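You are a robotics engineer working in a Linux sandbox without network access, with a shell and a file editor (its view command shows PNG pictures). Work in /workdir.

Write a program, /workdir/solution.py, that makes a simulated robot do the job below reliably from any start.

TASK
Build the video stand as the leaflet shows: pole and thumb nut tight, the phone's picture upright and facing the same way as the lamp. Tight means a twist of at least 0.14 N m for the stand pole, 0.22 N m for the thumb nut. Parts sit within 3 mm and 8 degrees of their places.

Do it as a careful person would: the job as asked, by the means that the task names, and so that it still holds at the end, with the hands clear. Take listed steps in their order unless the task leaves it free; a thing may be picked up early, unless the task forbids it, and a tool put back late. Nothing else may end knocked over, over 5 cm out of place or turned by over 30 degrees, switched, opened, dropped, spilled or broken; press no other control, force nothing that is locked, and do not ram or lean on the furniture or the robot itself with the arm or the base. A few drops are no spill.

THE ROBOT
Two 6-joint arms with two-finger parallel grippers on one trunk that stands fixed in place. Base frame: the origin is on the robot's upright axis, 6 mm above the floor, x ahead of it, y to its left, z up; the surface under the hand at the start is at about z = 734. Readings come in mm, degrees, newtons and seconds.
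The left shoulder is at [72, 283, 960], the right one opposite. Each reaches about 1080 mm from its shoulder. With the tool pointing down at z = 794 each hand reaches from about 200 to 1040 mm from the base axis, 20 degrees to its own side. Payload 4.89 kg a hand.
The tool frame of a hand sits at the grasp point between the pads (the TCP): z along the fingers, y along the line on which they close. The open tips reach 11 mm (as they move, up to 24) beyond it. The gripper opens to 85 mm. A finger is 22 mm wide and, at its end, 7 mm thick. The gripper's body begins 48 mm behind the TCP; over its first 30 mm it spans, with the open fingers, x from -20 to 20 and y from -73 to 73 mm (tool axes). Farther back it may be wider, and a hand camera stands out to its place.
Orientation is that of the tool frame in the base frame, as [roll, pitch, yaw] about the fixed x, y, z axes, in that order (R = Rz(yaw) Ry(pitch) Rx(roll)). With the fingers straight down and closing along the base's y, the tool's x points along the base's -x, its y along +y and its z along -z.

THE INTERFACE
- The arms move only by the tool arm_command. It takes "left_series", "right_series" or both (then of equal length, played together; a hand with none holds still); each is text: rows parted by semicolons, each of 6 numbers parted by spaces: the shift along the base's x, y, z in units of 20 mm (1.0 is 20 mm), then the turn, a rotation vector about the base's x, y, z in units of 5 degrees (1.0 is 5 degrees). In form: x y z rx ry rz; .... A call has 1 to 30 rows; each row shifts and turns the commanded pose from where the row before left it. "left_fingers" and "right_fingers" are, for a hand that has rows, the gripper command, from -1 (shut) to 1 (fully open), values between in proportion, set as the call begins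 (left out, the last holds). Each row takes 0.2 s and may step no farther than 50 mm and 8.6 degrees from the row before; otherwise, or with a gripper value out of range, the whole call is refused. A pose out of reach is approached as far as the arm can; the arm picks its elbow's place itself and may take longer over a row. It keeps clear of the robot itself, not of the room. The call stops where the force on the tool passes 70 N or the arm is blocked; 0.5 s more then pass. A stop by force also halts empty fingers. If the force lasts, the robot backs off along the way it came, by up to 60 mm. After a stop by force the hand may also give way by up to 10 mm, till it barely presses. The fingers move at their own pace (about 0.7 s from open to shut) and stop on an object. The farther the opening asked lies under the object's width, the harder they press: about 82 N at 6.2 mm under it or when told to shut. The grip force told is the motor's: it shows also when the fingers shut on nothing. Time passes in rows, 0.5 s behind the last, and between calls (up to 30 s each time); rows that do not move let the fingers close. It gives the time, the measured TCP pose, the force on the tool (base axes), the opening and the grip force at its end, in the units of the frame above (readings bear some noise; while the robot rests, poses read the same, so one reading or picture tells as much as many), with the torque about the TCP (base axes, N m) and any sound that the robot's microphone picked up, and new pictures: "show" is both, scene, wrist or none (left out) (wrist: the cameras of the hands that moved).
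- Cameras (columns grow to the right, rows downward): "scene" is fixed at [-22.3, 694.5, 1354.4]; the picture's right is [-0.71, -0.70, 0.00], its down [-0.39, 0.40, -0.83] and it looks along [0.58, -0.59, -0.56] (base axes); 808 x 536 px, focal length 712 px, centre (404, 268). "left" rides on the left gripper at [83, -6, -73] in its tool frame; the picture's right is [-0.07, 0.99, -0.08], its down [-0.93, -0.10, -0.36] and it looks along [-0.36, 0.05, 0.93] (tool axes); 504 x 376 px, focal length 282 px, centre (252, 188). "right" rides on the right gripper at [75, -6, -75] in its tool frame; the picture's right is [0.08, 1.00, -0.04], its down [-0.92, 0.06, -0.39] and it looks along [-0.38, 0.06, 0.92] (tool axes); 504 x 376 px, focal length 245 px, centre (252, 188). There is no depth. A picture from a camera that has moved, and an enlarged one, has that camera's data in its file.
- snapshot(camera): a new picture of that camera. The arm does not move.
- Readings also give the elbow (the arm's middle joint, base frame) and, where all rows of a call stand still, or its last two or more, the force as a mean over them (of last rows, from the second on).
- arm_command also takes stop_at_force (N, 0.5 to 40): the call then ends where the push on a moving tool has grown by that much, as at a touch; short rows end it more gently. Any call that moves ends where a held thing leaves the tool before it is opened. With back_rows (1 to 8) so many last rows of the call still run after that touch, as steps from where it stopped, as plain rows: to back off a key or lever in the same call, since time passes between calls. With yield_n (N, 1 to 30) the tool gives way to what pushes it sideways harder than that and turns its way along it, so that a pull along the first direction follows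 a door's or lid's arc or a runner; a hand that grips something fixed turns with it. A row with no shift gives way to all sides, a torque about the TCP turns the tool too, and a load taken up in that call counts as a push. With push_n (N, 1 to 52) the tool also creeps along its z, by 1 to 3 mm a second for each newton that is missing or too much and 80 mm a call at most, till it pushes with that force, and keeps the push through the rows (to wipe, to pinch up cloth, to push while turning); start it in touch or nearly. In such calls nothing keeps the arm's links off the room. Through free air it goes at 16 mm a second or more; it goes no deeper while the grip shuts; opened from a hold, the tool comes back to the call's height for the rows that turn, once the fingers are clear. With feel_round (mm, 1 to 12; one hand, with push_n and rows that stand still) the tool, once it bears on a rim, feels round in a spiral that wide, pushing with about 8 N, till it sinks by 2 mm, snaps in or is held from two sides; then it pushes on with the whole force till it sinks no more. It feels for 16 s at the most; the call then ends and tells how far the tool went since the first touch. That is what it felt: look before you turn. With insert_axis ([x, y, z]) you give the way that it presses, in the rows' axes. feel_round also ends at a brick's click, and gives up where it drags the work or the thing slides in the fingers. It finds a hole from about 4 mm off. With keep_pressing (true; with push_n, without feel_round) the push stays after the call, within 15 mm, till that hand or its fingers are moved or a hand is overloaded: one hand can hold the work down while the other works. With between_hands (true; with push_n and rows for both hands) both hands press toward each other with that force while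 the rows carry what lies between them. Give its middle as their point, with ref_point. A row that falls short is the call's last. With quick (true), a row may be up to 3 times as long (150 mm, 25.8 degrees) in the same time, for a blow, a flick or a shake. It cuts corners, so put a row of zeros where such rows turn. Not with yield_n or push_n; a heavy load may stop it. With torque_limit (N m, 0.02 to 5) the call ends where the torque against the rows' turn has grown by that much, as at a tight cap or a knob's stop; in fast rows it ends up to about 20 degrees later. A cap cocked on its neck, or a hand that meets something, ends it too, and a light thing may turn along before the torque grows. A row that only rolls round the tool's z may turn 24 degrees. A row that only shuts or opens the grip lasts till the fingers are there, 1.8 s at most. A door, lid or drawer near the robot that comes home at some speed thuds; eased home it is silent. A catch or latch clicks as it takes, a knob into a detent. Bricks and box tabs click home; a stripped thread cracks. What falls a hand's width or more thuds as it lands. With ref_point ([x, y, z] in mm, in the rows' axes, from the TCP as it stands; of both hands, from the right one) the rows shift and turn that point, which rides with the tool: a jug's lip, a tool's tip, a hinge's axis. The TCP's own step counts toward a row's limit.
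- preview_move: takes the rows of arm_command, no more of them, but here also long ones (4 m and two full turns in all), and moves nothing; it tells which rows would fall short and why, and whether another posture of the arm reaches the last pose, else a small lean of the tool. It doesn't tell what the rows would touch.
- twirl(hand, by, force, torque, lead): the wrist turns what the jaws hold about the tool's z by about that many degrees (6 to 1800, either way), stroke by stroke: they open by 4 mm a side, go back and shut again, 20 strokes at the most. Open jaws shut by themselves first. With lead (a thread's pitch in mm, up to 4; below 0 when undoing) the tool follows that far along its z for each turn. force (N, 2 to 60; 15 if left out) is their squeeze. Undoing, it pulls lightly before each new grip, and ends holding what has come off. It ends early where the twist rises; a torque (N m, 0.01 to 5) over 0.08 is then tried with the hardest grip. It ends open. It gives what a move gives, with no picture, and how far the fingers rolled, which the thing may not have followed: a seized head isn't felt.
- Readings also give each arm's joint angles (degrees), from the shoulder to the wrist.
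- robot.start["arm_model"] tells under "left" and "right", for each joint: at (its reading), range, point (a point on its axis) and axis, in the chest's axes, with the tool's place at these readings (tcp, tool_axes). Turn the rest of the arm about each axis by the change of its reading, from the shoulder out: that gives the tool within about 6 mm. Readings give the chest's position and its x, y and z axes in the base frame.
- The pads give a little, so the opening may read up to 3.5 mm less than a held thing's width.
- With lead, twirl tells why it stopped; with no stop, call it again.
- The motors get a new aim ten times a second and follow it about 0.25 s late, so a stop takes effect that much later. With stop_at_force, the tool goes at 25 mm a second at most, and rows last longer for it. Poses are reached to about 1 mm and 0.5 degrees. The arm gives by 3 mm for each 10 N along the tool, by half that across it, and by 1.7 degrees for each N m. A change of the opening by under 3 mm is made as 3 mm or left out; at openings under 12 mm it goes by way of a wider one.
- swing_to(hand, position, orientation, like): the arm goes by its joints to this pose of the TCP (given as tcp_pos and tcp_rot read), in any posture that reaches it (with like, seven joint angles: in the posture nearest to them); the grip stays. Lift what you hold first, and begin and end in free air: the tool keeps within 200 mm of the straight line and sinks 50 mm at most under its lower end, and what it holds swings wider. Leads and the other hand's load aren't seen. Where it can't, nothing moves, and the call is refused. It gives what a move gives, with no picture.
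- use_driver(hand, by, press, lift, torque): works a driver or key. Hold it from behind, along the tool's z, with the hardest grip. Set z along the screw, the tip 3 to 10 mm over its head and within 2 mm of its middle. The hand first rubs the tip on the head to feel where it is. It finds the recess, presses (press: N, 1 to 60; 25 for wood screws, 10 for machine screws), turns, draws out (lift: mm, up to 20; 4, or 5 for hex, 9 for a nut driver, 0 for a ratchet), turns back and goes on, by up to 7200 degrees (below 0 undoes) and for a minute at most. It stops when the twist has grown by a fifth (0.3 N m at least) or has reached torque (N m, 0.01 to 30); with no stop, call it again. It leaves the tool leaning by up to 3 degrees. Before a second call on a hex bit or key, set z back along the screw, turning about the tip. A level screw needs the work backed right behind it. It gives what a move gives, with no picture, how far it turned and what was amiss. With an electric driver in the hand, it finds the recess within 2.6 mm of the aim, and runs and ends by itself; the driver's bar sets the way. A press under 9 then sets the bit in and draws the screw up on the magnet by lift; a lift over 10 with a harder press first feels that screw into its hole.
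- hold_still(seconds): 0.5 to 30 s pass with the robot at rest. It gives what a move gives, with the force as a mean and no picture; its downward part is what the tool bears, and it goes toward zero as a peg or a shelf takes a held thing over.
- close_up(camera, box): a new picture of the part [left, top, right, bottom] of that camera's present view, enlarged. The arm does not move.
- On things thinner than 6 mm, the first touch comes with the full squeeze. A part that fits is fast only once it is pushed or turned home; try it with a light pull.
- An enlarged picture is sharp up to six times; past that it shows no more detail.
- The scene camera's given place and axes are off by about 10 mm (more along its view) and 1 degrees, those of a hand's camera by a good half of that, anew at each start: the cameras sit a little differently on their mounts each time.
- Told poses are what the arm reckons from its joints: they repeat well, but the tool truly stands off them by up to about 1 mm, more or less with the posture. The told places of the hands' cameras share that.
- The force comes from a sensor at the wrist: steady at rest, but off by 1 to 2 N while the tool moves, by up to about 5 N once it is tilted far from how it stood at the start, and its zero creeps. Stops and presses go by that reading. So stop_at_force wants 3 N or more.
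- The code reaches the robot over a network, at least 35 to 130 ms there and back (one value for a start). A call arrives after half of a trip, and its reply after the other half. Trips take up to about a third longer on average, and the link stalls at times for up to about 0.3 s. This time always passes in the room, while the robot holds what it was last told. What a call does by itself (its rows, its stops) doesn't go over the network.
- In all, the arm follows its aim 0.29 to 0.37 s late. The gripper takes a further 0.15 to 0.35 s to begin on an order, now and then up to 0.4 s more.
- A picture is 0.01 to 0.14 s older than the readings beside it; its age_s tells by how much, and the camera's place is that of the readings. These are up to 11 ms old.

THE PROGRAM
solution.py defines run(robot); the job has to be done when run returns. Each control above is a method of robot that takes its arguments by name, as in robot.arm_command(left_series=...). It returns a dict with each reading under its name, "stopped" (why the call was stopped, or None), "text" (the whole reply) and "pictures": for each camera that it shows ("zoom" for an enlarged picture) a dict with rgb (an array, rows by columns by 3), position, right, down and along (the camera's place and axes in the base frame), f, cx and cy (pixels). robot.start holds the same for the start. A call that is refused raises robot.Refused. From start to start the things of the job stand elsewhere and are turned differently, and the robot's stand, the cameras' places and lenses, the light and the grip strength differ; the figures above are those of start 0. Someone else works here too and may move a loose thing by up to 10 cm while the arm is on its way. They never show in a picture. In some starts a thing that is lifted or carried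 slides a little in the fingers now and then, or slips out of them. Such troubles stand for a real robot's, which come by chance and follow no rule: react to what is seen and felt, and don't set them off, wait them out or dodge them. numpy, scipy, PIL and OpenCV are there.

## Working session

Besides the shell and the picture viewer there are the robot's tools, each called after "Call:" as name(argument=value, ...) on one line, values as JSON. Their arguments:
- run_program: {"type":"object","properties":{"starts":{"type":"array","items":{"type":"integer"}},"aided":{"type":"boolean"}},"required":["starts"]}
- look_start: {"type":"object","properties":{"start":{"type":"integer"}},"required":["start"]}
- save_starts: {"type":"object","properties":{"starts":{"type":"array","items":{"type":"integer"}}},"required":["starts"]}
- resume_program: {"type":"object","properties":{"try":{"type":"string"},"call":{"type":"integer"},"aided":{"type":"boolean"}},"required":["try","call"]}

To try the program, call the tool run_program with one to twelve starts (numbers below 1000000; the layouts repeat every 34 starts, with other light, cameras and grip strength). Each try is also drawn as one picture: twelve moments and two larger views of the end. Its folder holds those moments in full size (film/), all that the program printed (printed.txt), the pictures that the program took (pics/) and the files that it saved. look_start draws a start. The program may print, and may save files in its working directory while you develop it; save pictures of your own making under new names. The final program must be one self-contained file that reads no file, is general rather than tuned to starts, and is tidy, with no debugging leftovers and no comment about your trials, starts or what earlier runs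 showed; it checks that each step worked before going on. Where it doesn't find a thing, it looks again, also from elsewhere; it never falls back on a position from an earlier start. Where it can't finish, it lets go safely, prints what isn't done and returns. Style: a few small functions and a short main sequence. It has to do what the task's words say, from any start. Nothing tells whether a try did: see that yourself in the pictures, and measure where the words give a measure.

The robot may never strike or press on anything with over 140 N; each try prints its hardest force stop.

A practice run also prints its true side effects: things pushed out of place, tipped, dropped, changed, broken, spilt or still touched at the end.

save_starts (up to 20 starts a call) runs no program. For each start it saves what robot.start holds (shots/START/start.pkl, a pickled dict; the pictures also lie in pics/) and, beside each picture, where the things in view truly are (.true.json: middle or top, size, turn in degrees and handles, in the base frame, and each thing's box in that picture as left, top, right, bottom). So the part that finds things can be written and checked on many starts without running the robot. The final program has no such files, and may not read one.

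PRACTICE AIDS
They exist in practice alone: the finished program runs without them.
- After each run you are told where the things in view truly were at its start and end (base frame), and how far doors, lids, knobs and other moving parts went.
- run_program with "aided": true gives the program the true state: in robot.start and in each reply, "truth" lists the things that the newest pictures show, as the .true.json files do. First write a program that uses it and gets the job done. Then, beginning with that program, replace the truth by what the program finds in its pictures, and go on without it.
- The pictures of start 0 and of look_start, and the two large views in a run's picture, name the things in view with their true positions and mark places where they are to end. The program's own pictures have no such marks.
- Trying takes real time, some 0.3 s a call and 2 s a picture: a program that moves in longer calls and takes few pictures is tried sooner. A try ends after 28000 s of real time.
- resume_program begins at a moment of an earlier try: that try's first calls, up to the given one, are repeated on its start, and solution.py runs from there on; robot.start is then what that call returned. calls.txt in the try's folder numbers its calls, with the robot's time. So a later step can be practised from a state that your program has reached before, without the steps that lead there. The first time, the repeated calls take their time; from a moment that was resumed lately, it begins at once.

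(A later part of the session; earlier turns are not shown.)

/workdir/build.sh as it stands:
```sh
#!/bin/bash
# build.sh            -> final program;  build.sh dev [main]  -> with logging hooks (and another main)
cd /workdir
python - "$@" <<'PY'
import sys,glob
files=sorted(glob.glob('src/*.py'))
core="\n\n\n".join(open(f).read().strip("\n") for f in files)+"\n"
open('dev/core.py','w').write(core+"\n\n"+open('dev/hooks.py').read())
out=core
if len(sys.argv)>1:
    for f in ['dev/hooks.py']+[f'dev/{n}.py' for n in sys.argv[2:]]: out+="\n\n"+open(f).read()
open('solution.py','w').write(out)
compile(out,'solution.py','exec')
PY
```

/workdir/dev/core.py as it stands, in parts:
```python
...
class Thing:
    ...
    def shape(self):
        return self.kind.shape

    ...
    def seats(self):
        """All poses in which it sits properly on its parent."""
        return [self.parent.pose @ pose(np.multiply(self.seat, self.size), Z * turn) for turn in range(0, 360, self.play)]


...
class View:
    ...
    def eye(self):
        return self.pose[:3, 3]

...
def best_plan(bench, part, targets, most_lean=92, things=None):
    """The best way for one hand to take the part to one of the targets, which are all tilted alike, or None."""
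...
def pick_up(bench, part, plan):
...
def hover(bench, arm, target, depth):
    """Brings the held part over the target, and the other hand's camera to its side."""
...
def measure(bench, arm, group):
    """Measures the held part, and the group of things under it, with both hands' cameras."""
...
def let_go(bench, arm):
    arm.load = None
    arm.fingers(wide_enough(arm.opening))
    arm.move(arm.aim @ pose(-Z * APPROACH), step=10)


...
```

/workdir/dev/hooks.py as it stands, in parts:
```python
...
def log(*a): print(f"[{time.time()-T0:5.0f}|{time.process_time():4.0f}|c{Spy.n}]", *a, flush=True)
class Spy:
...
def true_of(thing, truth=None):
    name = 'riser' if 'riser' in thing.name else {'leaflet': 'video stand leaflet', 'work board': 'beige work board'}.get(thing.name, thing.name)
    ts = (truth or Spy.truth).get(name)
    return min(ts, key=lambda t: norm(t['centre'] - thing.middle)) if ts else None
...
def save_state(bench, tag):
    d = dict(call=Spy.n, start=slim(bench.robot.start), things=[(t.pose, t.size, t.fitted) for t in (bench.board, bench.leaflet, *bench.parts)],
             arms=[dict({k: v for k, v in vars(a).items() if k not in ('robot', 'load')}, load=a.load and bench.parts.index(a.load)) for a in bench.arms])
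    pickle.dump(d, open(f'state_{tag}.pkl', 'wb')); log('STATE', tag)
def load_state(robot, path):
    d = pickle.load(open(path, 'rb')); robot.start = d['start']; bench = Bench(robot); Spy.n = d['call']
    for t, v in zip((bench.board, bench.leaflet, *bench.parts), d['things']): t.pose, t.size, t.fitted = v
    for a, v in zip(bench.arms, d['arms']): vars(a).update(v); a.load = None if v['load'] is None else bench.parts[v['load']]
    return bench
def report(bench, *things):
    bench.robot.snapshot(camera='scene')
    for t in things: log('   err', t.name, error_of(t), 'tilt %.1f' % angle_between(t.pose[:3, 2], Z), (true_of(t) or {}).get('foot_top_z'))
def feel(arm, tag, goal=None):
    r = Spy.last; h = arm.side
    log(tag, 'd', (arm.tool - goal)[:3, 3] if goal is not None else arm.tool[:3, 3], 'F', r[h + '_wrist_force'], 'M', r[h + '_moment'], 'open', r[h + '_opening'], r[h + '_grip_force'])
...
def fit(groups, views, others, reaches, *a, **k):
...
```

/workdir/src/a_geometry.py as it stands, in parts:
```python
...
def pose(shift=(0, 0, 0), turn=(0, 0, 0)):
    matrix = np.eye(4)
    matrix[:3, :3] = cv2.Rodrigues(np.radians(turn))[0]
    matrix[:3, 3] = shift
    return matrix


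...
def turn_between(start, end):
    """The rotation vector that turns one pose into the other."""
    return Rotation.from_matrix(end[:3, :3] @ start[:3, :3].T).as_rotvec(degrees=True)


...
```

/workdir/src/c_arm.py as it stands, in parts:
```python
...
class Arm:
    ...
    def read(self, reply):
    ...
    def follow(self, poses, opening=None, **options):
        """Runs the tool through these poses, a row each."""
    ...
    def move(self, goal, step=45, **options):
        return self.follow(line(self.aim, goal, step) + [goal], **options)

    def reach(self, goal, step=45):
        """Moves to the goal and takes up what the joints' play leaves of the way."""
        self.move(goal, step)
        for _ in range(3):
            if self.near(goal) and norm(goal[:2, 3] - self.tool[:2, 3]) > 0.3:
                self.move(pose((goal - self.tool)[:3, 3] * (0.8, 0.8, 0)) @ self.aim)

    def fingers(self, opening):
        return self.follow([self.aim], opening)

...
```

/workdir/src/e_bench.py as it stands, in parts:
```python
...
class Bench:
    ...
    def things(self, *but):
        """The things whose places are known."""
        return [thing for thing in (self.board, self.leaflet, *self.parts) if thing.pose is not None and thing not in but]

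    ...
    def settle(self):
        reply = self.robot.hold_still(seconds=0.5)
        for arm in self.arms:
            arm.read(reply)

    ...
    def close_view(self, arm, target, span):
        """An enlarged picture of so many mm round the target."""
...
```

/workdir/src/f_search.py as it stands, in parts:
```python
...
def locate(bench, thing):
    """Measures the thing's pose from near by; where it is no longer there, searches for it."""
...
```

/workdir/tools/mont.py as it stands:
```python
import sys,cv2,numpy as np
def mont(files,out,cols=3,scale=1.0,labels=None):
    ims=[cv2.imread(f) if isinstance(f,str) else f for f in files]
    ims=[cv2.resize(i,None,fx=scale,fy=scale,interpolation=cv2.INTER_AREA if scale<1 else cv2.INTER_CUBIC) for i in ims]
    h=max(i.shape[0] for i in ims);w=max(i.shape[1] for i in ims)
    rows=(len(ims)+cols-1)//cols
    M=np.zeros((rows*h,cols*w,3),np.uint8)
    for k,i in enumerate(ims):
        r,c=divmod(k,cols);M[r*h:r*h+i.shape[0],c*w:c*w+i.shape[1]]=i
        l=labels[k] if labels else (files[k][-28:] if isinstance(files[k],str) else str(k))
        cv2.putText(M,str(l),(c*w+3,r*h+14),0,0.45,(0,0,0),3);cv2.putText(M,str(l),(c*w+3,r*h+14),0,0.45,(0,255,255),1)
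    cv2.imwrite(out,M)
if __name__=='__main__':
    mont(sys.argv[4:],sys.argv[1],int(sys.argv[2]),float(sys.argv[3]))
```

Call:
run_program(starts=[10], aided=true)

```text
start 10: the program ran to its end; ended at 179 s after 118 calls; force stops 0; side effects: vr pole is still touched; picture: runs/012_start10/film.png
truly, at the start (base frame, mm): stand foot middle [526.0, -28.0, 765.0], turned -98.0 degrees; cross bar middle [405.0, -23.0, 757.0], turned 91.0 degrees; riser middle [616.0, -136.0, 759.0], turned 33.0 degrees; riser middle [568.0, -306.0, 770.0], turned -56.0 degrees; phone cradle middle [528.0, 171.0, 767.0], turned 176.0 degrees; demo phone middle [531.0, -275.0, 782.0], turned 82.0 degrees; video lamp middle [686.0, 185.0, 768.0], turned -160.0 degrees; amber diffuser middle [349.0, -189.0, 778.0], turned -98.0 degrees; lamp battery middle [573.0, -207.0, 779.0], turned 102.0 degrees; microphone holder middle [299.0, -198.0, 757.0], turned 36.0 degrees; microphone middle [420.0, -385.0, 749.0], turned 12.0 degrees; windscreen middle [368.0, -417.0, 757.0]; stand pole middle [669.0, 98.0, 752.0], turned -41.0 degrees; thumb nut middle [379.0, 220.0, 759.0], turned -54.0 degrees; beige work board middle [472.0, -46.0, 752.0], turned -98.0 degrees; video stand leaflet middle [796.0, -82.0, 873.0], turned -99.0 degrees
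truly, at the end (base frame, mm): stand foot middle [526.0, -28.0, 765.0], turned -98.0 degrees; cross bar middle [405.0, -23.0, 757.0], turned 91.0 degrees; riser middle [616.0, -136.0, 759.0], turned 33.0 degrees; riser middle [568.0, -306.0, 770.0], turned -56.0 degrees; phone cradle middle [528.0, 171.0, 767.0], turned 176.0 degrees; demo phone middle [531.0, -275.0, 782.0], turned 82.0 degrees; video lamp middle [686.0, 185.0, 768.0], turned -160.0 degrees; amber diffuser middle [349.0, -189.0, 778.0], turned -98.0 degrees; lamp battery middle [573.0, -207.0, 779.0], turned 102.0 degrees; microphone holder middle [299.0, -198.0, 757.0], turned 36.0 degrees; stand pole middle [526.0, -28.0, 820.0], turned -145.0 degrees; thumb nut middle [379.0, 220.0, 759.0], turned -54.0 degrees; beige work board middle [472.0, -46.0, 752.0], turned -98.0 degrees; video stand leaflet middle [796.0, -82.0, 873.0], turned -99.0 degrees
|  94|c64]    err thumb nut [ 0.2  0.5 -0.3  0.   0. ] tilt 0.0 [751.0, 767.0]
[  148|  94|c64]    err lamp's riser [1.  0.2 0.8 0.3 0. ] tilt 0.0 [751.0, 789.0]
[  148|  94|c64]    err microphone's riser [ 0.5  0.3  0.5 -0.   0. ] tilt 0.0 [740.0, 778.0]
[  148|  94|c64]    err phone cradle [ 0.2  0.  -0.2 -0.1  0. ] tilt 0.0 [751.0, 782.0]
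[  148|  94|c64]    err microphone holder [-0.2 -0.5 -0.3  1.4 -2. ] tilt 0.0 [740.0, 774.0]
[  148|  94|c64]    err video lamp [ 0.4 -0.3  0.4 -0.   0. ] tilt 0.0 [740.0, 797.0]
[  148|  94|c64]    err microphone [ 0.4 -0.8  0.3  0.  -0. ] tilt 90.0 [736.0, 762.0]
[  148|  94|c64]    err amber diffuser [ 0.7 -0.3  0.3  0.2 -0.3] tilt 2.7 [751.0, 805.0]
[  148|  94|c64]    err lamp battery [ 0.3  0.   0.1 -0.   0. ] tilt 0.0 [751.0, 806.0]
[  148|  94|c64]    err windscreen [ 0.8 -0.8  0.   0.   0. ] tilt 0.0 None
[  148|  94|c64]    err demo phone [ 0.6 -0.2 -1.2  0.3  0. ] tilt 0.0 [751.0, 812.0]
[  148|  94|c64] STATE survey
[  156|  94|c71]    err stand pole [ 0.7  0.1  0.6  0.  -0. ] tilt 90.0 [735.0, 770.0]
[  156|  95|c71] left 9.305765844938843 [471.9  86.9 750.9]
[  161|  95|c74]    fit pick_up stand pole 0.55 moved [-0.1 -0.3  0.3] [-0.   0.  -0.2]
[  168|  95|c82]    err stand pole [ 0.6  0.3 -0.2  0.   0. ] tilt 90.0 [760.0, 794.0]
[  179|  96|c88]    fit measure stand pole 0.48 moved [ 0.5 -0.1  0.5] [-0.3  0.   0.8]
[  182|  96|c90]    < arm_command ['stop_at_force'] stopped in row 7 (left hand): the force on the tool changed by as much as was asked; the commanded pose now lies on the row's line, as far along as the tool got
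[  184|  96|c93]    err stand pole [-0.   0.2  0.2  0.   0.2] tilt 0.2 [751.0, 828.0]
[  192|  96|c100]    err stand pole [-0.1  0.7 -0.   0.   0.2] tilt 0.2 [751.0, 828.0]
[  192|  97|c100] left 0.35716919455045715
[  196|  97|c103]    fit pick_up stand pole 0.52 moved [ 0.7 -0.5 -1.4] [-0.  -0.   2.2]
[  206|  97|c113]    fit measure stand pole 0.36 moved [ 0.2 -0.4  0.4] [-0.2  0.2  1.4] stand foot 0.68 moved [-0.2 -0.   0.4] [-0.  -0.   0.2]
[  207|  97|c114]    err stand pole [0.4 0.5 0.8 0.  0.4] tilt 0.4 [789.0, 866.0]
[  207|  97|c114]    err stand foot [ 0.2 -0.3  0.9  0.   0. ] tilt 0.0 [751.0, 778.0]
[  208|  97|c115] above d [-0.   0.3 15.1] F [-0.1, 0.5, -0.4] M [-0.06, -0.01, 0.01] open 24.4 31.4
[  210|  97|c118]    fit measure stand pole 0.30 moved [ 0.  -0.2 -0.1] [-0.1 -0.1 -0.2] stand foot 0.67 moved [-0. -0. -0.] [-0.  -0.   0.1]
[  210|  98|c118] STATE pole_hover
```

```bash
cd /workdir && ls runs/012_start10/*.jpg; tail -5 runs/012_start10/calls.txt | cut -c1-200; python tools/mont.py view/a.png 1 0.9 runs/012_start10/ov_0088*.jpg runs/012_start10/ov_0118*.jpg
```

```text
runs/012_start10/ov_0074_pick_up.jpg
runs/012_start10/ov_0088_measure.jpg
runs/012_start10/ov_0103_pick_up.jpg
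runs/012_start10/ov_0113_measure.jpg
runs/012_start10/ov_0118_measure.jpg
114 176.3 s snapshot
115 177.5 s arm_command
116 178.6 s hold_still
117 178.7 s close_up
118 178.8 s close_up
```

View /workdir/view/a.png

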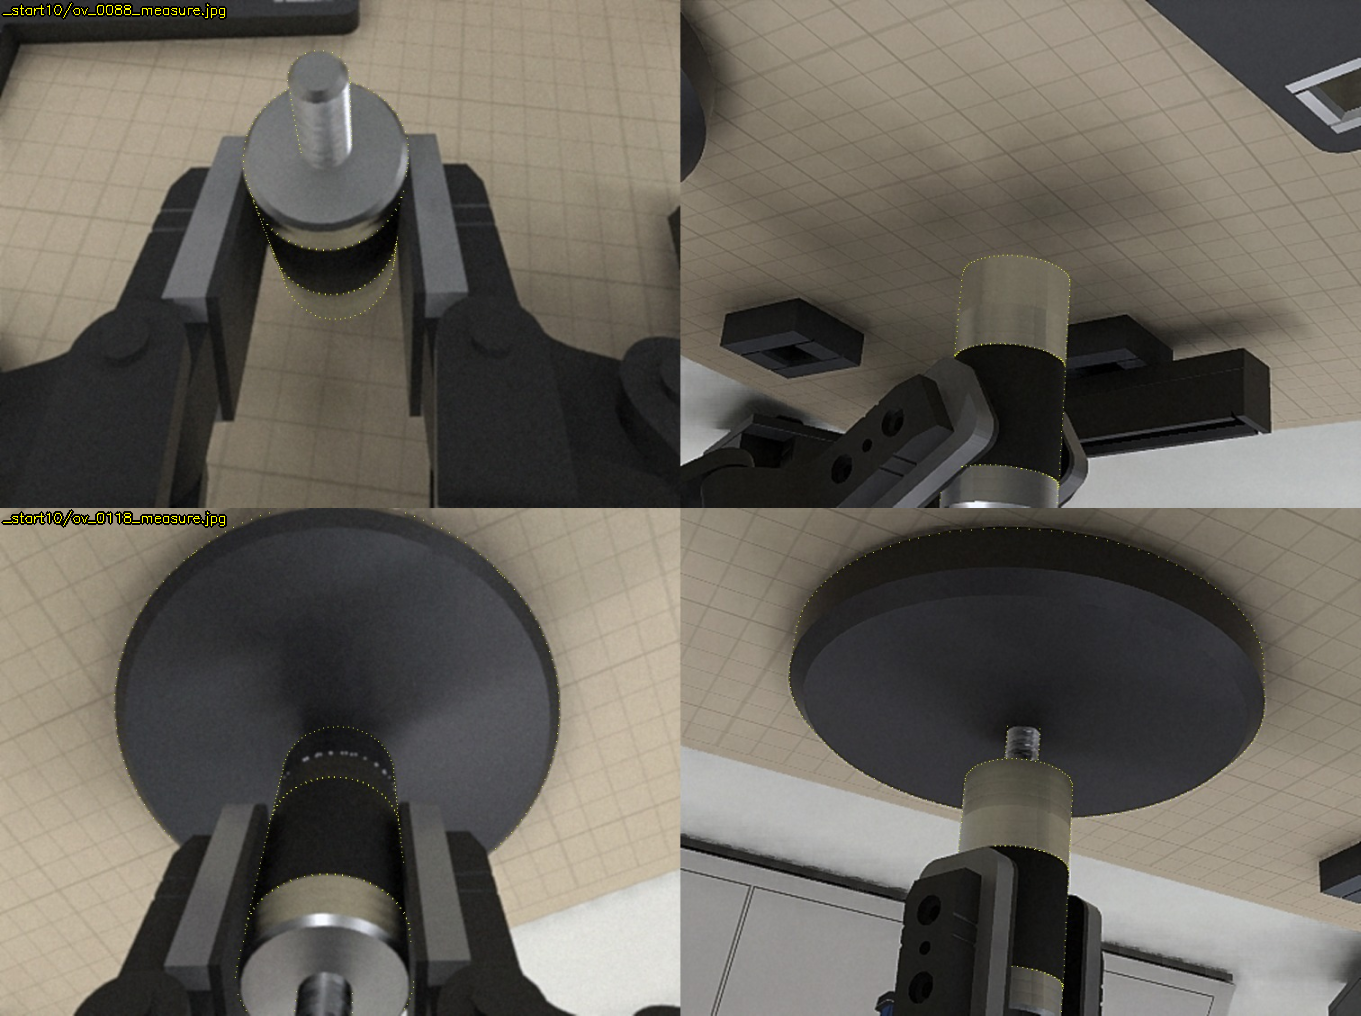

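```bash
cd /workdir && cat > dev/main_x.py <<'EOF'
def run(robot):
    robot = Spy(robot); bench = load_state(robot, '/workdir/runs/012_start10/state_pole_hover.pkl')
    foot, pole = bench.parts[:2]; arm = bench.arms[0]
    goal = min(pole.seats(), key=lambda s: norm(turn_between(s, pole.pose))) @ inv(arm.hold)
    arm.move(pose(-Z * 16) @ arm.aim, step=1, stop_at_force=5); feel(arm, 'touch', goal); report(bench, pole)
    r = arm.follow([arm.aim @ pose(turn=Z * 8 * i) for i in range(1, 12)], push_n=8, torque_limit=0.3); feel(arm, 'turned', goal); report(bench, pole, foot)
    for i in range(6):
        r = arm.read(robot.twirl(hand='left', by=720, force=30, torque=0.24, lead=1.25)); feel(arm, 'twirl', goal); report(bench, pole, foot); log(Spy.truth['stand foot'], Spy.truth['stand pole'])
        if r['stopped']: break
    arm.load = None; save_state(bench, 'pole')
EOF
./build.sh dev main_x
```

```text
(no output)
```

Call:
resume_program(try="012_start10", call=118, aided=true)

```text
start 10: the program ran to its end; ended at 320 s after 10 calls; force stops 0; side effects: the hand isn't clear of vr pole; picture: runs/013_start10/film.png
truly, at the start (base frame, mm): stand foot middle [526.0, -28.0, 765.0], turned -98.0 degrees; cross bar middle [405.0, -23.0, 757.0], turned 91.0 degrees; riser middle [616.0, -136.0, 759.0], turned 33.0 degrees; riser middle [568.0, -306.0, 770.0], turned -56.0 degrees; phone cradle middle [528.0, 171.0, 767.0], turned 176.0 degrees; demo phone middle [531.0, -275.0, 782.0], turned 82.0 degrees; video lamp middle [686.0, 185.0, 768.0], turned -160.0 degrees; amber diffuser middle [349.0, -189.0, 778.0], turned -98.0 degrees; lamp battery middle [573.0, -207.0, 779.0], turned 102.0 degrees; microphone holder middle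 [299.0, -198.0, 757.0], turned 36.0 degrees; microphone middle [420.0, -385.0, 749.0], turned 12.0 degrees; windscreen middle [368.0, -417.0, 757.0]; stand pole middle [669.0, 98.0, 752.0], turned -41.0 degrees; thumb nut middle [379.0, 220.0, 759.0], turned -54.0 degrees; beige work board middle [472.0, -46.0, 752.0], turned -98.0 degrees; video stand leaflet middle [796.0, -82.0, 873.0], turned -99.0 degrees
truly, at the end (base frame, mm): stand foot middle [525.0, -29.0, 765.0], turned -106.0 degrees; cross bar middle [405.0, -23.0, 757.0], turned 91.0 degrees; riser middle [616.0, -136.0, 759.0], turned 33.0 degrees; riser middle [568.0, -306.0, 770.0], turned -56.0 degrees; phone cradle middle [528.0, 171.0, 767.0], turned 176.0 degrees; demo phone middle [531.0, -275.0, 782.0], turned 82.0 degrees; video lamp middle [686.0, 185.0, 768.0], turned -160.0 degrees; amber diffuser middle [349.0, -189.0, 778.0], turned -98.0 degrees; lamp battery middle [573.0, -207.0, 779.0], turned 102.0 degrees; microphone holder middle [299.0, -198.0, 757.0], turned 36.0 degrees; stand pole middle [525.0, -29.0, 807.0], turned 61.0 degrees; thumb nut middle [379.0, 220.0, 759.0], turned -54.0 degrees; beige work board middle [472.0, -46.0, 752.0], turned -98.0 degrees; video stand leaflet middle [796.0, -82.0, 873.0], turned -99.0 degrees
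 -0.01] open 24.4 27.6
[   99|   1|c120]    err stand pole [ 0.4 -0.2  0.3  0.   0.5] tilt 0.5 [774.0, 850.0]
[  103|   1|c121] turned d [0.7 0.4 7. ] F [1.5, 2.8, 6.2] M [-0.07, 0.29, 0.02] open 24.4 28.3
[  103|   1|c122]    err stand pole [0.2 0.  0.  0.  0.1] tilt 0.1 [773.0, 850.0]
[  103|   1|c122]    err stand foot [ 0.2 -0.4  0.9  0.   0. ] tilt 0.0 [751.0, 778.0]
[  147|   1|c123]    < twirl ['hand', 'by', 'force', 'torque', 'lead'] fingers rolled: 720.0 | strokes: 5
[  147|   1|c123] twirl d [-0.  -0.3  5.5] F [0.1, 0.5, -0.5] M [-0.07, 0.03, -0.02] open 36.0 0.0
[  148|   1|c124]    err stand pole [-0.5 -0.7  1.5  0.   0.5] tilt 0.5 [771.0, 847.0]
[  148|   1|c124]    err stand foot [ 0.2 -0.4  0.9  0.   0. ] tilt 0.0 [751.0, 778.0]
[  148|   1|c124] [{'name': 'stand foot', 'centre': [526.0, -28.0, 765.0], 'size': [109.0, 109.0, 26.0], 'yaw': -98.0, 'tilt': 0, 'foot_top_z': [751.0, 778.0]}] [{'name': 'stand pole', 'centre': [526.0, -28.0, 809.0], 'size': [24.0, 24.0, 76.0], 'yaw': 127.0, 'tilt': 0, 'foot_top_z': [771.0, 847.0]}]
[  204|   1|c125]    < twirl ['hand', 'by', 'force', 'torque', 'lead'] fingers rolled: 720.0 | strokes: 5
[  204|   1|c125] twirl d [ 0.5 -1.3  4.4] F [-0.4, 0.5, -0.5] M [-0.06, -0.06, 0.0] open 36.0 0.1
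[  205|   1|c126]    err stand pole [-0.1 -0.8  2.4  0.   0.6] tilt 0.6 [769.0, 845.0]
[  205|   1|c126]    err stand foot [0.2 0.6 0.9 0.  0. ] tilt 0.0 [751.0, 778.0]
[  205|   1|c126] [{'name': 'stand foot', 'centre': [526.0, -29.0, 765.0], 'size': [109.0, 109.0, 26.0], 'yaw': -99.0, 'tilt': 0, 'foot_top_z': [751.0, 778.0]}] [{'name': 'stand pole', 'centre': [526.0, -29.0, 807.0], 'size': [24.0, 24.0, 76.0], 'yaw': 126.0, 'tilt': 0, 'foot_top_z': [769.0, 845.0]}]
[  232|   1|c127]    < twirl ['hand', 'by', 'force', 'torque', 'lead'] fingers rolled: 66.0 | strokes: 3 | stopped: the twist at the wrist rose to the torque asked for
[  232|   1|c127] twirl d [ 0.5 -0.8  4.8] F [-0.5, 0.3, -0.3] M [-0.04, -0.06, 0.01] open 36.8 0.0
[  232|   1|c128]    err stand pole [ 1.9 -0.2  2.9  0.   1.1] tilt 1.1 [769.0, 845.0]
[  232|   1|c128]    err stand foot [1.2 0.6 0.9 0.  0. ] tilt 0.0 [751.0, 778.0]
[  232|   1|c128] [{'name': 'stand foot', 'centre': [525.0, -29.0, 765.0], 'size': [109.0, 109.0, 26.0], 'yaw': -106.0, 'tilt': 0, 'foot_top_z': [751.0, 778.0]}] [{'name': 'stand pole', 'centre': [525.0, -29.0, 807.0], 'size': [24.0, 24.0, 76.0], 'yaw': 61.0, 'tilt': 0, 'foot_top_z': [769.0, 845.0]}]
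[  232|   1|c128] STATE pole
```

```bash
cd /workdir && cat runs/013_start10/printed.txt | cut -c1-420 | head -40
```

```text
[   98|   0|c119]    < arm_command ['stop_at_force'] stopped in row 11 (left hand): the force on the tool changed by as much as was asked; the commanded pose now lies on the row's line, as far along as the tool got
[   98|   0|c119] touch d [0.2 0.2 7.3] F [0.0, 0.5, 0.3] M [-0.03, 0.07, -0.01] open 24.4 27.6
[   99|   1|c120]    err stand pole [ 0.4 -0.2  0.3  0.   0.5] tilt 0.5 [774.0, 850.0]
[  103|   1|c121] turned d [0.7 0.4 7. ] F [1.5, 2.8, 6.2] M [-0.07, 0.29, 0.02] open 24.4 28.3
[  103|   1|c122]    err stand pole [0.2 0.  0.  0.  0.1] tilt 0.1 [773.0, 850.0]
[  103|   1|c122]    err stand foot [ 0.2 -0.4  0.9  0.   0. ] tilt 0.0 [751.0, 778.0]
[  147|   1|c123]    < twirl ['hand', 'by', 'force', 'torque', 'lead'] fingers rolled: 720.0 | strokes: 5
[  147|   1|c123] twirl d [-0.  -0.3  5.5] F [0.1, 0.5, -0.5] M [-0.07, 0.03, -0.02] open 36.0 0.0
[  148|   1|c124]    err stand pole [-0.5 -0.7  1.5  0.   0.5] tilt 0.5 [771.0, 847.0]
[  148|   1|c124]    err stand foot [ 0.2 -0.4  0.9  0.   0. ] tilt 0.0 [751.0, 778.0]
[  148|   1|c124] [{'name': 'stand foot', 'centre': [526.0, -28.0, 765.0], 'size': [109.0, 109.0, 26.0], 'yaw': -98.0, 'tilt': 0, 'foot_top_z': [751.0, 778.0]}] [{'name': 'stand pole', 'centre': [526.0, -28.0, 809.0], 'size': [24.0, 24.0, 76.0], 'yaw': 127.0, 'tilt': 0, 'foot_top_z': [771.0, 847.0]}]
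[  204|   1|c125]    < twirl ['hand', 'by', 'force', 'torque', 'lead'] fingers rolled: 720.0 | strokes: 5
[  204|   1|c125] twirl d [ 0.5 -1.3  4.4] F [-0.4, 0.5, -0.5] M [-0.06, -0.06, 0.0] open 36.0 0.1
[  205|   1|c126]    err stand pole [-0.1 -0.8  2.4  0.   0.6] tilt 0.6 [769.0, 845.0]
[  205|   1|c126]    err stand foot [0.2 0.6 0.9 0.  0. ] tilt 0.0 [751.0, 778.0]
[  205|   1|c126] [{'name': 'stand foot', 'centre': [526.0, -29.0, 765.0], 'size': [109.0, 109.0, 26.0], 'yaw': -99.0, 'tilt': 0, 'foot_top_z': [751.0, 778.0]}] [{'name': 'stand pole', 'centre': [526.0, -29.0, 807.0], 'size': [24.0, 24.0, 76.0], 'yaw': 126.0, 'tilt': 0, 'foot_top_z': [769.0, 845.0]}]
[  232|   1|c127]    < twirl ['hand', 'by', 'force', 'torque', 'lead'] fingers rolled: 66.0 | strokes: 3 | stopped: the twist at the wrist rose to the torque asked for
[  232|   1|c127] twirl d [ 0.5 -0.8  4.8] F [-0.5, 0.3, -0.3] M [-0.04, -0.06, 0.01] open 36.8 0.0
[  232|   1|c128]    err stand pole [ 1.9 -0.2  2.9  0.   1.1] tilt 1.1 [769.0, 845.0]
[  232|   1|c128]    err stand foot [1.2 0.6 0.9 0.  0. ] tilt 0.0 [751.0, 778.0]
[  232|   1|c128] [{'name': 'stand foot', 'centre': [525.0, -29.0, 765.0], 'size': [109.0, 109.0, 26.0], 'yaw': -106.0, 'tilt': 0, 'foot_top_z': [751.0, 778.0]}] [{'name': 'stand pole', 'centre': [525.0, -29.0, 807.0], 'size': [24.0, 24.0, 76.0], 'yaw': 61.0, 'tilt': 0, 'foot_top_z': [769.0, 845.0]}]
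[  232|   1|c128] STATE pole
```

```bash
cd /workdir && cat >> dev/hooks.py <<'EOF'
def truly(bench, *things):
    bench.robot.snapshot(camera='scene')
    log('   TRUE', *[f"{t.name[-6:]} {u['centre']} y{u.get('yaw')} t{u.get('tilt')} {u.get('foot_top_z', u.get('top_z'))};" for t in things for u in [true_of(t)] if u])
EOF
cat > dev/exp.py <<'EOF'
def bring(bench, part, seats, most=92):
    locate(bench, part); report(bench, part)
    plan = best_plan(bench, part, seats, most); arm = plan.arm; log('==', part.name, plan.arm.side, plan.cost)
    pick_up(bench, part, plan); rel = inv(part.parent.pose) @ plan.target
    group = [part.parent] + [p for p in bench.parts if p.fitted and p is not part.parent]
    hover(bench, arm, plan.target, part.kind.depth); measure(bench, arm, group); report(bench, part, part.parent)
    goal = part.parent.pose @ rel @ inv(arm.hold)
    arm.reach(pose(Z * (part.kind.depth + 4)) @ goal); feel(arm, 'above', goal)
    arm.move(pose(-Z * (part.kind.depth + 12)) @ arm.aim, step=1.5, stop_at_force=5); feel(arm, 'touch', goal); truly(bench, part, part.parent)
    return arm, goal
def inspect(bench, arm, part):
    views = [bench.close_view(each, part.pose[:3, 3], 1.2 * part.shape.radius + 50) for each in bench.arms]
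    fit([[part], [part.parent]], views, bench.things(), (4, 3, 2, 1.5, 1, 1)); part.fitted = True
    rel = inv(part.parent.frame) @ part.frame; log('   REL', part.name, rel[:3, 3], turn_between(np.eye(4), rel))
EOF
cat > dev/main_x.py <<'EOF'
def run(robot):
    robot = Spy(robot); bench = load_state(robot, '/workdir/runs/013_start10/state_pole.pkl')
    foot, pole, bar, nut = bench.parts[:4]; arm = bench.arms[0]
    let_go(bench, arm); bench.settle(); pole.pose = foot.pose @ pose(Z * 17); inspect(bench, arm, pole)
    arm, goal = bring(bench, bar, [min(bar.seats(), key=lambda s: norm(turn_between(s, bench.board.pose)))])
    arm.follow([arm.aim] * 3, push_n=10); feel(arm, 'push', goal); truly(bench, bar, pole)
    let_go(bench, arm); bench.settle(); inspect(bench, arm, bar); truly(bench, bar, pole); save_state(bench, 'bar')
    arm, goal = bring(bench, nut, nut.seats(), 3); save_state(bench, 'nut_touch')
    arm.follow([arm.aim @ pose(turn=Z * 8 * i) for i in range(1, 12)], push_n=8, torque_limit=0.3); feel(arm, 'turned', goal)
    for i in range(6):
        r = arm.read(robot.twirl(hand=arm.side, by=720, force=30, torque=0.1, lead=1.25)); feel(arm, 'twirl', goal); truly(bench, nut, bar, pole, foot)
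        if r['stopped']: break
    save_state(bench, 'nut_snug')
    arm.fingers(0)
    for i in range(8):
        r = arm.follow([arm.aim @ pose(turn=Z * 2 * i) for i in range(1, 4)], push_n=20, torque_limit=0.4); feel(arm, 'tighten', goal); truly(bench, nut, bar, pole, foot)
        if abs(r[arm.side + '_moment'][2]) > 0.35 or r['stopped']: break
    let_go(bench, arm); bench.settle(); inspect(bench, arm, nut); save_state(bench, 'nut')
EOF
./build.sh dev exp main_x; tail -2 runs/013_start10/calls.txt
```

```text
127 319.8 s twirl
128 319.9 s snapshot
```

Call:
resume_program(try="013_start10", call=128, aided=true)

```text
start 10: the program ran to its end; ended at 604 s after 91 calls; force stops 0; side effects: none; picture: runs/014_start10/film.png
truly, at the start (base frame, mm): stand foot middle [526.0, -28.0, 765.0], turned -98.0 degrees; cross bar middle [405.0, -23.0, 757.0], turned 91.0 degrees; riser middle [616.0, -136.0, 759.0], turned 33.0 degrees; riser middle [568.0, -306.0, 770.0], turned -56.0 degrees; phone cradle middle [528.0, 171.0, 767.0], turned 176.0 degrees; demo phone middle [531.0, -275.0, 782.0], turned 82.0 degrees; video lamp middle [686.0, 185.0, 768.0], turned -160.0 degrees; amber diffuser middle [349.0, -189.0, 778.0], turned -98.0 degrees; lamp battery middle [573.0, -207.0, 779.0], turned 102.0 degrees; microphone holder middle [299.0, -198.0, 757.0], turned 36.0 degrees; microphone middle [420.0, -385.0, 749.0], turned 12.0 degrees; windscreen middle [368.0, -417.0, 757.0]; stand pole middle [669.0, 98.0, 752.0], turned -41.0 degrees; thumb nut middle [379.0, 220.0, 759.0], turned -54.0 degrees; beige work board middle [472.0, -46.0, 752.0], turned -98.0 degrees; video stand leaflet middle [796.0, -82.0, 873.0], turned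 -99.0 degrees
truly, at the end (base frame, mm): stand foot middle [524.0, -29.0, 765.0], turned -106.0 degrees; cross bar middle [505.0, -28.0, 830.0], turned -94.0 degrees; riser middle [616.0, -136.0, 759.0], turned 33.0 degrees; riser middle [568.0, -306.0, 770.0], turned -56.0 degrees; phone cradle middle [528.0, 171.0, 767.0], turned 176.0 degrees; demo phone middle [531.0, -275.0, 782.0], turned 82.0 degrees; video lamp middle [686.0, 185.0, 768.0], turned -160.0 degrees; amber diffuser middle [350.0, -189.0, 778.0], turned -98.0 degrees; lamp battery middle [573.0, -207.0, 779.0], turned 102.0 degrees; microphone holder middle [299.0, -198.0, 757.0], turned 36.0 degrees; microphone middle [420.0, -385.0, 749.0], turned 12.0 degrees; windscreen middle [368.0, -417.0, 757.0]; stand pole middle [524.0, -29.0, 807.0], turned 59.0 degrees; thumb nut middle [524.0, -29.0, 843.0], turned 117.0 degrees; beige work board middle [472.0, -46.0, 752.0], turned -98.0 degrees; video stand leaflet middle [796.0, -82.0, 873.0], turned -99.0 degrees
mb nut [525.0, -29.0, 847.0] y-152.0 t0 [839.0, 854.0]; ss bar [505.0, -28.0, 830.0] y-93.0 t0 [824.0, 835.0]; d pole [525.0, -29.0, 807.0] y61.0 t0 [769.0, 845.0]; d foot [525.0, -29.0, 765.0] y-106.0 t0 [751.0, 778.0];
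[  353|   6|c204]    < twirl ['hand', 'by', 'force', 'torque', 'lead'] fingers rolled: 720.0 | strokes: 5
[  353|   6|c204] twirl d [-0.   0.3  4.1] F [-0.8, 0.4, -0.7] M [-0.04, -0.12, 0.0] open 42.8 0.1
[  354|   6|c205]    TRUE mb nut [524.0, -29.0, 844.0] y-157.0 t0 [837.0, 852.0]; ss bar [505.0, -28.0, 830.0] y-93.0 t0 [824.0, 835.0]; d pole [524.0, -29.0, 807.0] y60.0 t0 [769.0, 845.0]; d foot [524.0, -29.0, 765.0] y-106.0 t0 [751.0, 778.0];
[  410|   6|c206]    < twirl ['hand', 'by', 'force', 'torque', 'lead'] fingers rolled: 411.0 | strokes: 5 | stopped: the twist at the wrist rose to the torque asked for
[  410|   6|c206] twirl d [-0.4 -0.4  3.3] F [-0.4, 0.4, -0.3] M [-0.05, -0.03, 0.01] open 42.0 0.0
[  410|   6|c207]    TRUE mb nut [524.0, -29.0, 843.0] y133.0 t0 [835.0, 850.0]; ss bar [505.0, -32.0, 830.0] y-82.0 t0 [824.0, 835.0]; d pole [524.0, -29.0, 807.0] y71.0 t0 [769.0, 845.0]; d foot [524.0, -29.0, 765.0] y-106.0 t0 [751.0, 778.0];
[  410|   6|c207] STATE nut_snug
[  414|   6|c209] tighten d [-0.2 -0.6  3.2] F [-4.7, 3.7, 20.1] M [0.07, 0.12, 0.16] open 28.1 46.5
[  415|   6|c210]    TRUE mb nut [524.0, -29.0, 843.0] y128.0 t0 [835.0, 850.0]; ss bar [505.0, -30.0, 830.0] y-88.0 t0 [824.0, 835.0]; d pole [524.0, -29.0, 807.0] y66.0 t0 [768.0, 845.0]; d foot [524.0, -29.0, 765.0] y-106.0 t0 [751.0, 778.0];
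[  417|   6|c211] tighten d [-0.2 -0.6  3.2] F [-4.3, 3.4, 20.0] M [0.03, 0.17, 0.2] open 28.1 46.3
[  418|   6|c212]    TRUE mb nut [525.0, -29.0, 843.0] y122.0 t0 [835.0, 850.0]; ss bar [505.0, -28.0, 830.0] y-93.0 t0 [824.0, 835.0]; d pole [524.0, -29.0, 807.0] y60.0 t0 [768.0, 845.0]; d foot [524.0, -29.0, 765.0] y-106.0 t0 [751.0, 778.0];
[  421|   6|c213] tighten d [-0.  -0.7  3. ] F [-4.5, 3.8, 19.8] M [-0.06, 0.14, 0.47] open 28.1 47.3
[  422|   6|c214]    TRUE mb nut [525.0, -29.0, 843.0] y117.0 t0 [835.0, 850.0]; ss bar [505.0, -28.0, 830.0] y-94.0 t0 [824.0, 835.0]; d pole [525.0, -29.0, 807.0] y59.0 t0 [768.0, 845.0]; d foot [524.0, -29.0, 765.0] y-106.0 t0 [751.0, 778.0];
[  426|   6|c219]    fit inspect thumb nut 0.68 moved [-0.2  0.5 -2.7] [ 1.4 -0.3 -2. ] stand pole 0.00 moved [ 0.9 -0.2 -2.9] [ 0.7 -3.8  0.4]
[  426|   6|c219]    REL thumb nut [ 3.5  0.9 74.4] [0.6 4.1 4.8]
[  426|   6|c219] STATE nut
```

```bash
cd /workdir && cat runs/014_start10/printed.txt | cut -c1-300 | head -52
```

```text
[  131|   1|c133]    fit inspect stand pole 0.31 moved [-0.9 -0.1  0. ] [-0.1 -0.  -2.1] stand foot 0.72 moved [-0.9 -0.1 -0.1] [-0.  -0.1  0.4]
[  131|   1|c133]    REL stand pole [ 0.   0.  18.2] [-0.   0.1 -2.6]
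[  137|   2|c140]    err cross bar [ 0.  -0.5  0.6  0.5  0. ] tilt 0.0 [751.0, 763.0]
[  138|   2|c140] == cross bar right 1.6582821634991265
[  144|   2|c144]    fit pick_up cross bar 0.62 moved [0.1 0.  0.1] [-0. -0. -0.]
[  162|   3|c157]    fit measure cross bar 0.56 moved [ 0.3  0.3 -1.1] [0.  0.1 0.2] stand pole 0.30 moved [ 0.2  0.  -0.3] [0.  0.  0.4]
[  163|   3|c158]    err cross bar [ 0.3 -0.3  0.3  0.5  0.1] tilt 0.1 [857.0, 869.0]
[  163|   3|c158]    err stand pole [ 0.4  0.6 -0.4  0.   0.1] tilt 0.1 [769.0, 845.0]
[  166|   3|c162] above d [ 0.2 -0.5 26.3] F [0.1, 0.2, -1.6] M [-0.04, 0.0, 0.0] open 30.0 36.5
[  170|   3|c163]    < arm_command ['stop_at_force'] stopped in row 20 (right hand): the force on the tool changed by as much as was asked; the commanded pose now lies on the row's line, as far along as the tool got
[  170|   3|c163] touch d [-0.1 -0.5  0.1] F [-0.3, -0.3, 0.3] M [0.05, -0.03, 0.01] open 30.0 37.2
[  171|   3|c164]    TRUE ss bar [505.0, -28.0, 830.0] y-93.0 t0 [824.0, 836.0]; d pole [525.0, -29.0, 807.0] y61.0 t0 [769.0, 845.0];
[  172|   3|c165] push d [ 0.1 -0.5  0. ] F [-2.7, -2.5, 11.3] M [0.15, 0.07, 0.04] open 30.0 36.9
[  173|   3|c166]    TRUE ss bar [506.0, -28.0, 830.0] y-92.0 t0 [823.0, 836.0]; d pole [525.0, -29.0, 807.0] y61.0 t0 [768.0, 845.0];
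[  177|   3|c171]    fit inspect cross bar 0.53 moved [-0.  -0.   0.1] [-0.4  0.  -0. ] stand pole 0.23 moved [ 1.2 -0.9  0. ] [-0.8 -0.9 -0.4]
[  177|   3|c171]    REL cross bar [-0.  -0.2 59.4] [ -0.1   1.3 -90.2]
[  177|   3|c172]    TRUE ss bar [506.0, -28.0, 830.0] y-93.0 t0 [824.0, 835.0]; d pole [525.0, -29.0, 807.0] y61.0 t0 [769.0, 845.0];
[  177|   3|c172] STATE bar
[  184|   4|c179]    err thumb nut [0.3 0.4 0.2 0.  0. ] tilt 0.0 [751.0, 767.0]
[  185|   5|c179] == thumb nut left 2.59241758150503
[  189|   5|c182]    fit pick_up thumb nut 0.61 moved [-0.5  0.4  1.4] [-0.  -0.   0.1]
[  208|   5|c193]    fit measure thumb nut 0.63 moved [ 0.1 -0.1 -0.3] [ 0.1 -0.8  0.6] stand pole 0.13 moved [-0.1 -0.1 -0.2] [ 0. -0.  0.]
[  209|   5|c194]    err thumb nut [0.5 0.2 0.3 0.  1. ] tilt 2.0 [856.0, 872.0]
[  209|   5|c194]    err stand pole [ 0.9  0.1 -0.6  0.   1.3] tilt 1.3 [769.0, 845.0]
[  213|   5|c198] above d [-0.7 -0.2 13.6] F [-0.5, 0.4, -0.8] M [-0.04, -0.06, 0.01] open 29.5 37.3
[  216|   5|c199]    < arm_command ['stop_at_force'] stopped in row 8 (left hand): the force on the tool changed by as much as was asked; the commanded pose now lies on the row's line, as far along as the tool got
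[  216|   5|c199] touch d [-0.1 -0.6  6.5] F [-0.5, 0.1, 0.5] M [0.01, -0.16, 0.01] open 29.5 36.6
[  216|   5|c200]    TRUE mb nut [525.0, -29.0, 849.0] y-58.0 t0 [842.0, 857.0]; d pole [525.0, -29.0, 807.0] y61.0 t0 [769.0, 845.0];
[  216|   5|c200] STATE nut_touch
[  222|   5|c201] turned d [-0.2 -0.7  6.1] F [-1.9, 0.8, 6.6] M [0.27, 0.06, 0.03] open 29.5 36.9
[  283|   5|c202]    < twirl ['hand', 'by', 'force', 'torque', 'lead'] fingers rolled: 720.0 | strokes: 5
[  283|   5|c202] twirl d [-0.6 -0.9  5.1] F [-0.5, 0.7, -0.3] M [-0.1, -0.07, -0.01] open 43.6 0.0
[  284|   5|c203]    TRUE mb nut [525.0, -29.0, 847.0] y-152.0 t0 [839.0, 854.0]; ss bar [505.0, -28.0, 830.0] y-93.0 t0 [824.0, 835.0]; d pole [525.0, -29.0, 807.0] y61.0 t0 [769.0, 845.0]; d foot [525.0, -29.0, 765.0] y-106.0 t0 [751.0, 778.0];
[  353|   6|c204]    < twirl ['hand', 'by', 'force', 'torque', 'lead'] fingers rolled: 720.0 | strokes: 5
[  353|   6|c204] twirl d [-0.   0.3  4.1] F [-0.8, 0.4, -0.7] M [-0.04, -0.12, 0.0] open 42.8 0.1
[  354|   6|c205]    TRUE mb nut [524.0, -29.0, 844.0] y-157.0 t0 [837.0, 852.0]; ss bar [505.0, -28.0, 830.0] y-93.0 t0 [824.0, 835.0]; d pole [524.0, -29.0, 807.0] y60.0 t0 [769.0, 845.0]; d foot [524.0, -29.0, 765.0] y-106.0 t0 [751.0, 778.0];
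[  410|   6|c206]    < twirl ['hand', 'by', 'force', 'torque', 'lead'] fingers rolled: 411.0 | strokes: 5 | stopped: the twist at the wrist rose to the torque asked for
[  410|   6|c206] twirl d [-0.4 -0.4  3.3] F [-0.4, 0.4, -0.3] M [-0.05, -0.03, 0.01] open 42.0 0.0
[  410|   6|c207]    TRUE mb nut [524.0, -29.0, 843.0] y133.0 t0 [835.0, 850.0]; ss bar [505.0, -32.0, 830.0] y-82.0 t0 [824.0, 835.0]; d pole [524.0, -29.0, 807.0] y71.0 t0 [769.0, 845.0]; d foot [524.0, -29.0, 765.0] y-106.0 t0 [751.0, 778.0];
[  410|   6|c207] STATE nut_snug
[  414|   6|c209] tighten d [-0.2 -0.6  3.2] F [-4.7, 3.7, 20.1] M [0.07, 0.12, 0.16] open 28.1 46.5
[  415|   6|c210]    TRUE mb nut [524.0, -29.0, 843.0] y128.0 t0 [835.0, 850.0]; ss bar [505.0, -30.0, 830.0] y-88.0 t0 [824.0, 835.0]; d pole [524.0, -29.0, 807.0] y66.0 t0 [768.0, 845.0]; d foot [524.0, -29.0, 765.0] y-106.0 t0 [751.0, 778.0];
[  417|   6|c211] tighten d [-0.2 -0.6  3.2] F [-4.3, 3.4, 20.0] M [0.03, 0.17, 0.2] open 28.1 46.3
[  418|   6|c212]    TRUE mb nut [525.0, -29.0, 843.0] y122.0 t0 [835.0, 850.0]; ss bar [505.0, -28.0, 830.0] y-93.0 t0 [824.0, 835.0]; d pole [524.0, -29.0, 807.0] y60.0 t0 [768.0, 845.0]; d foot [524.0, -29.0, 765.0] y-106.0 t0 [751.0, 778.0];
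[  421|   6|c213] tighten d [-0.  -0.7  3. ] F [-4.5, 3.8, 19.8] M [-0.06, 0.14, 0.47] open 28.1 47.3
[  422|   6|c214]    TRUE mb nut [525.0, -29.0, 843.0] y117.0 t0 [835.0, 850.0]; ss bar [505.0, -28.0, 830.0] y-94.0 t0 [824.0, 835.0]; d pole [525.0, -29.0, 807.0] y59.0 t0 [768.0, 845.0]; d foot [524.0, -29.0, 765.0] y-106.0 t0 [751.0, 778.0];
[  426|   6|c219]    fit inspect thumb nut 0.68 moved [-0.2  0.5 -2.7] [ 1.4 -0.3 -2. ] stand pole 0.00 moved [ 0.9 -0.2 -2.9] [ 0.7 -3.8  0.4]
[  426|   6|c219]    REL thumb nut [ 3.5  0.9 74.4] [0.6 4.1 4.8]
[  426|   6|c219] STATE nut
```

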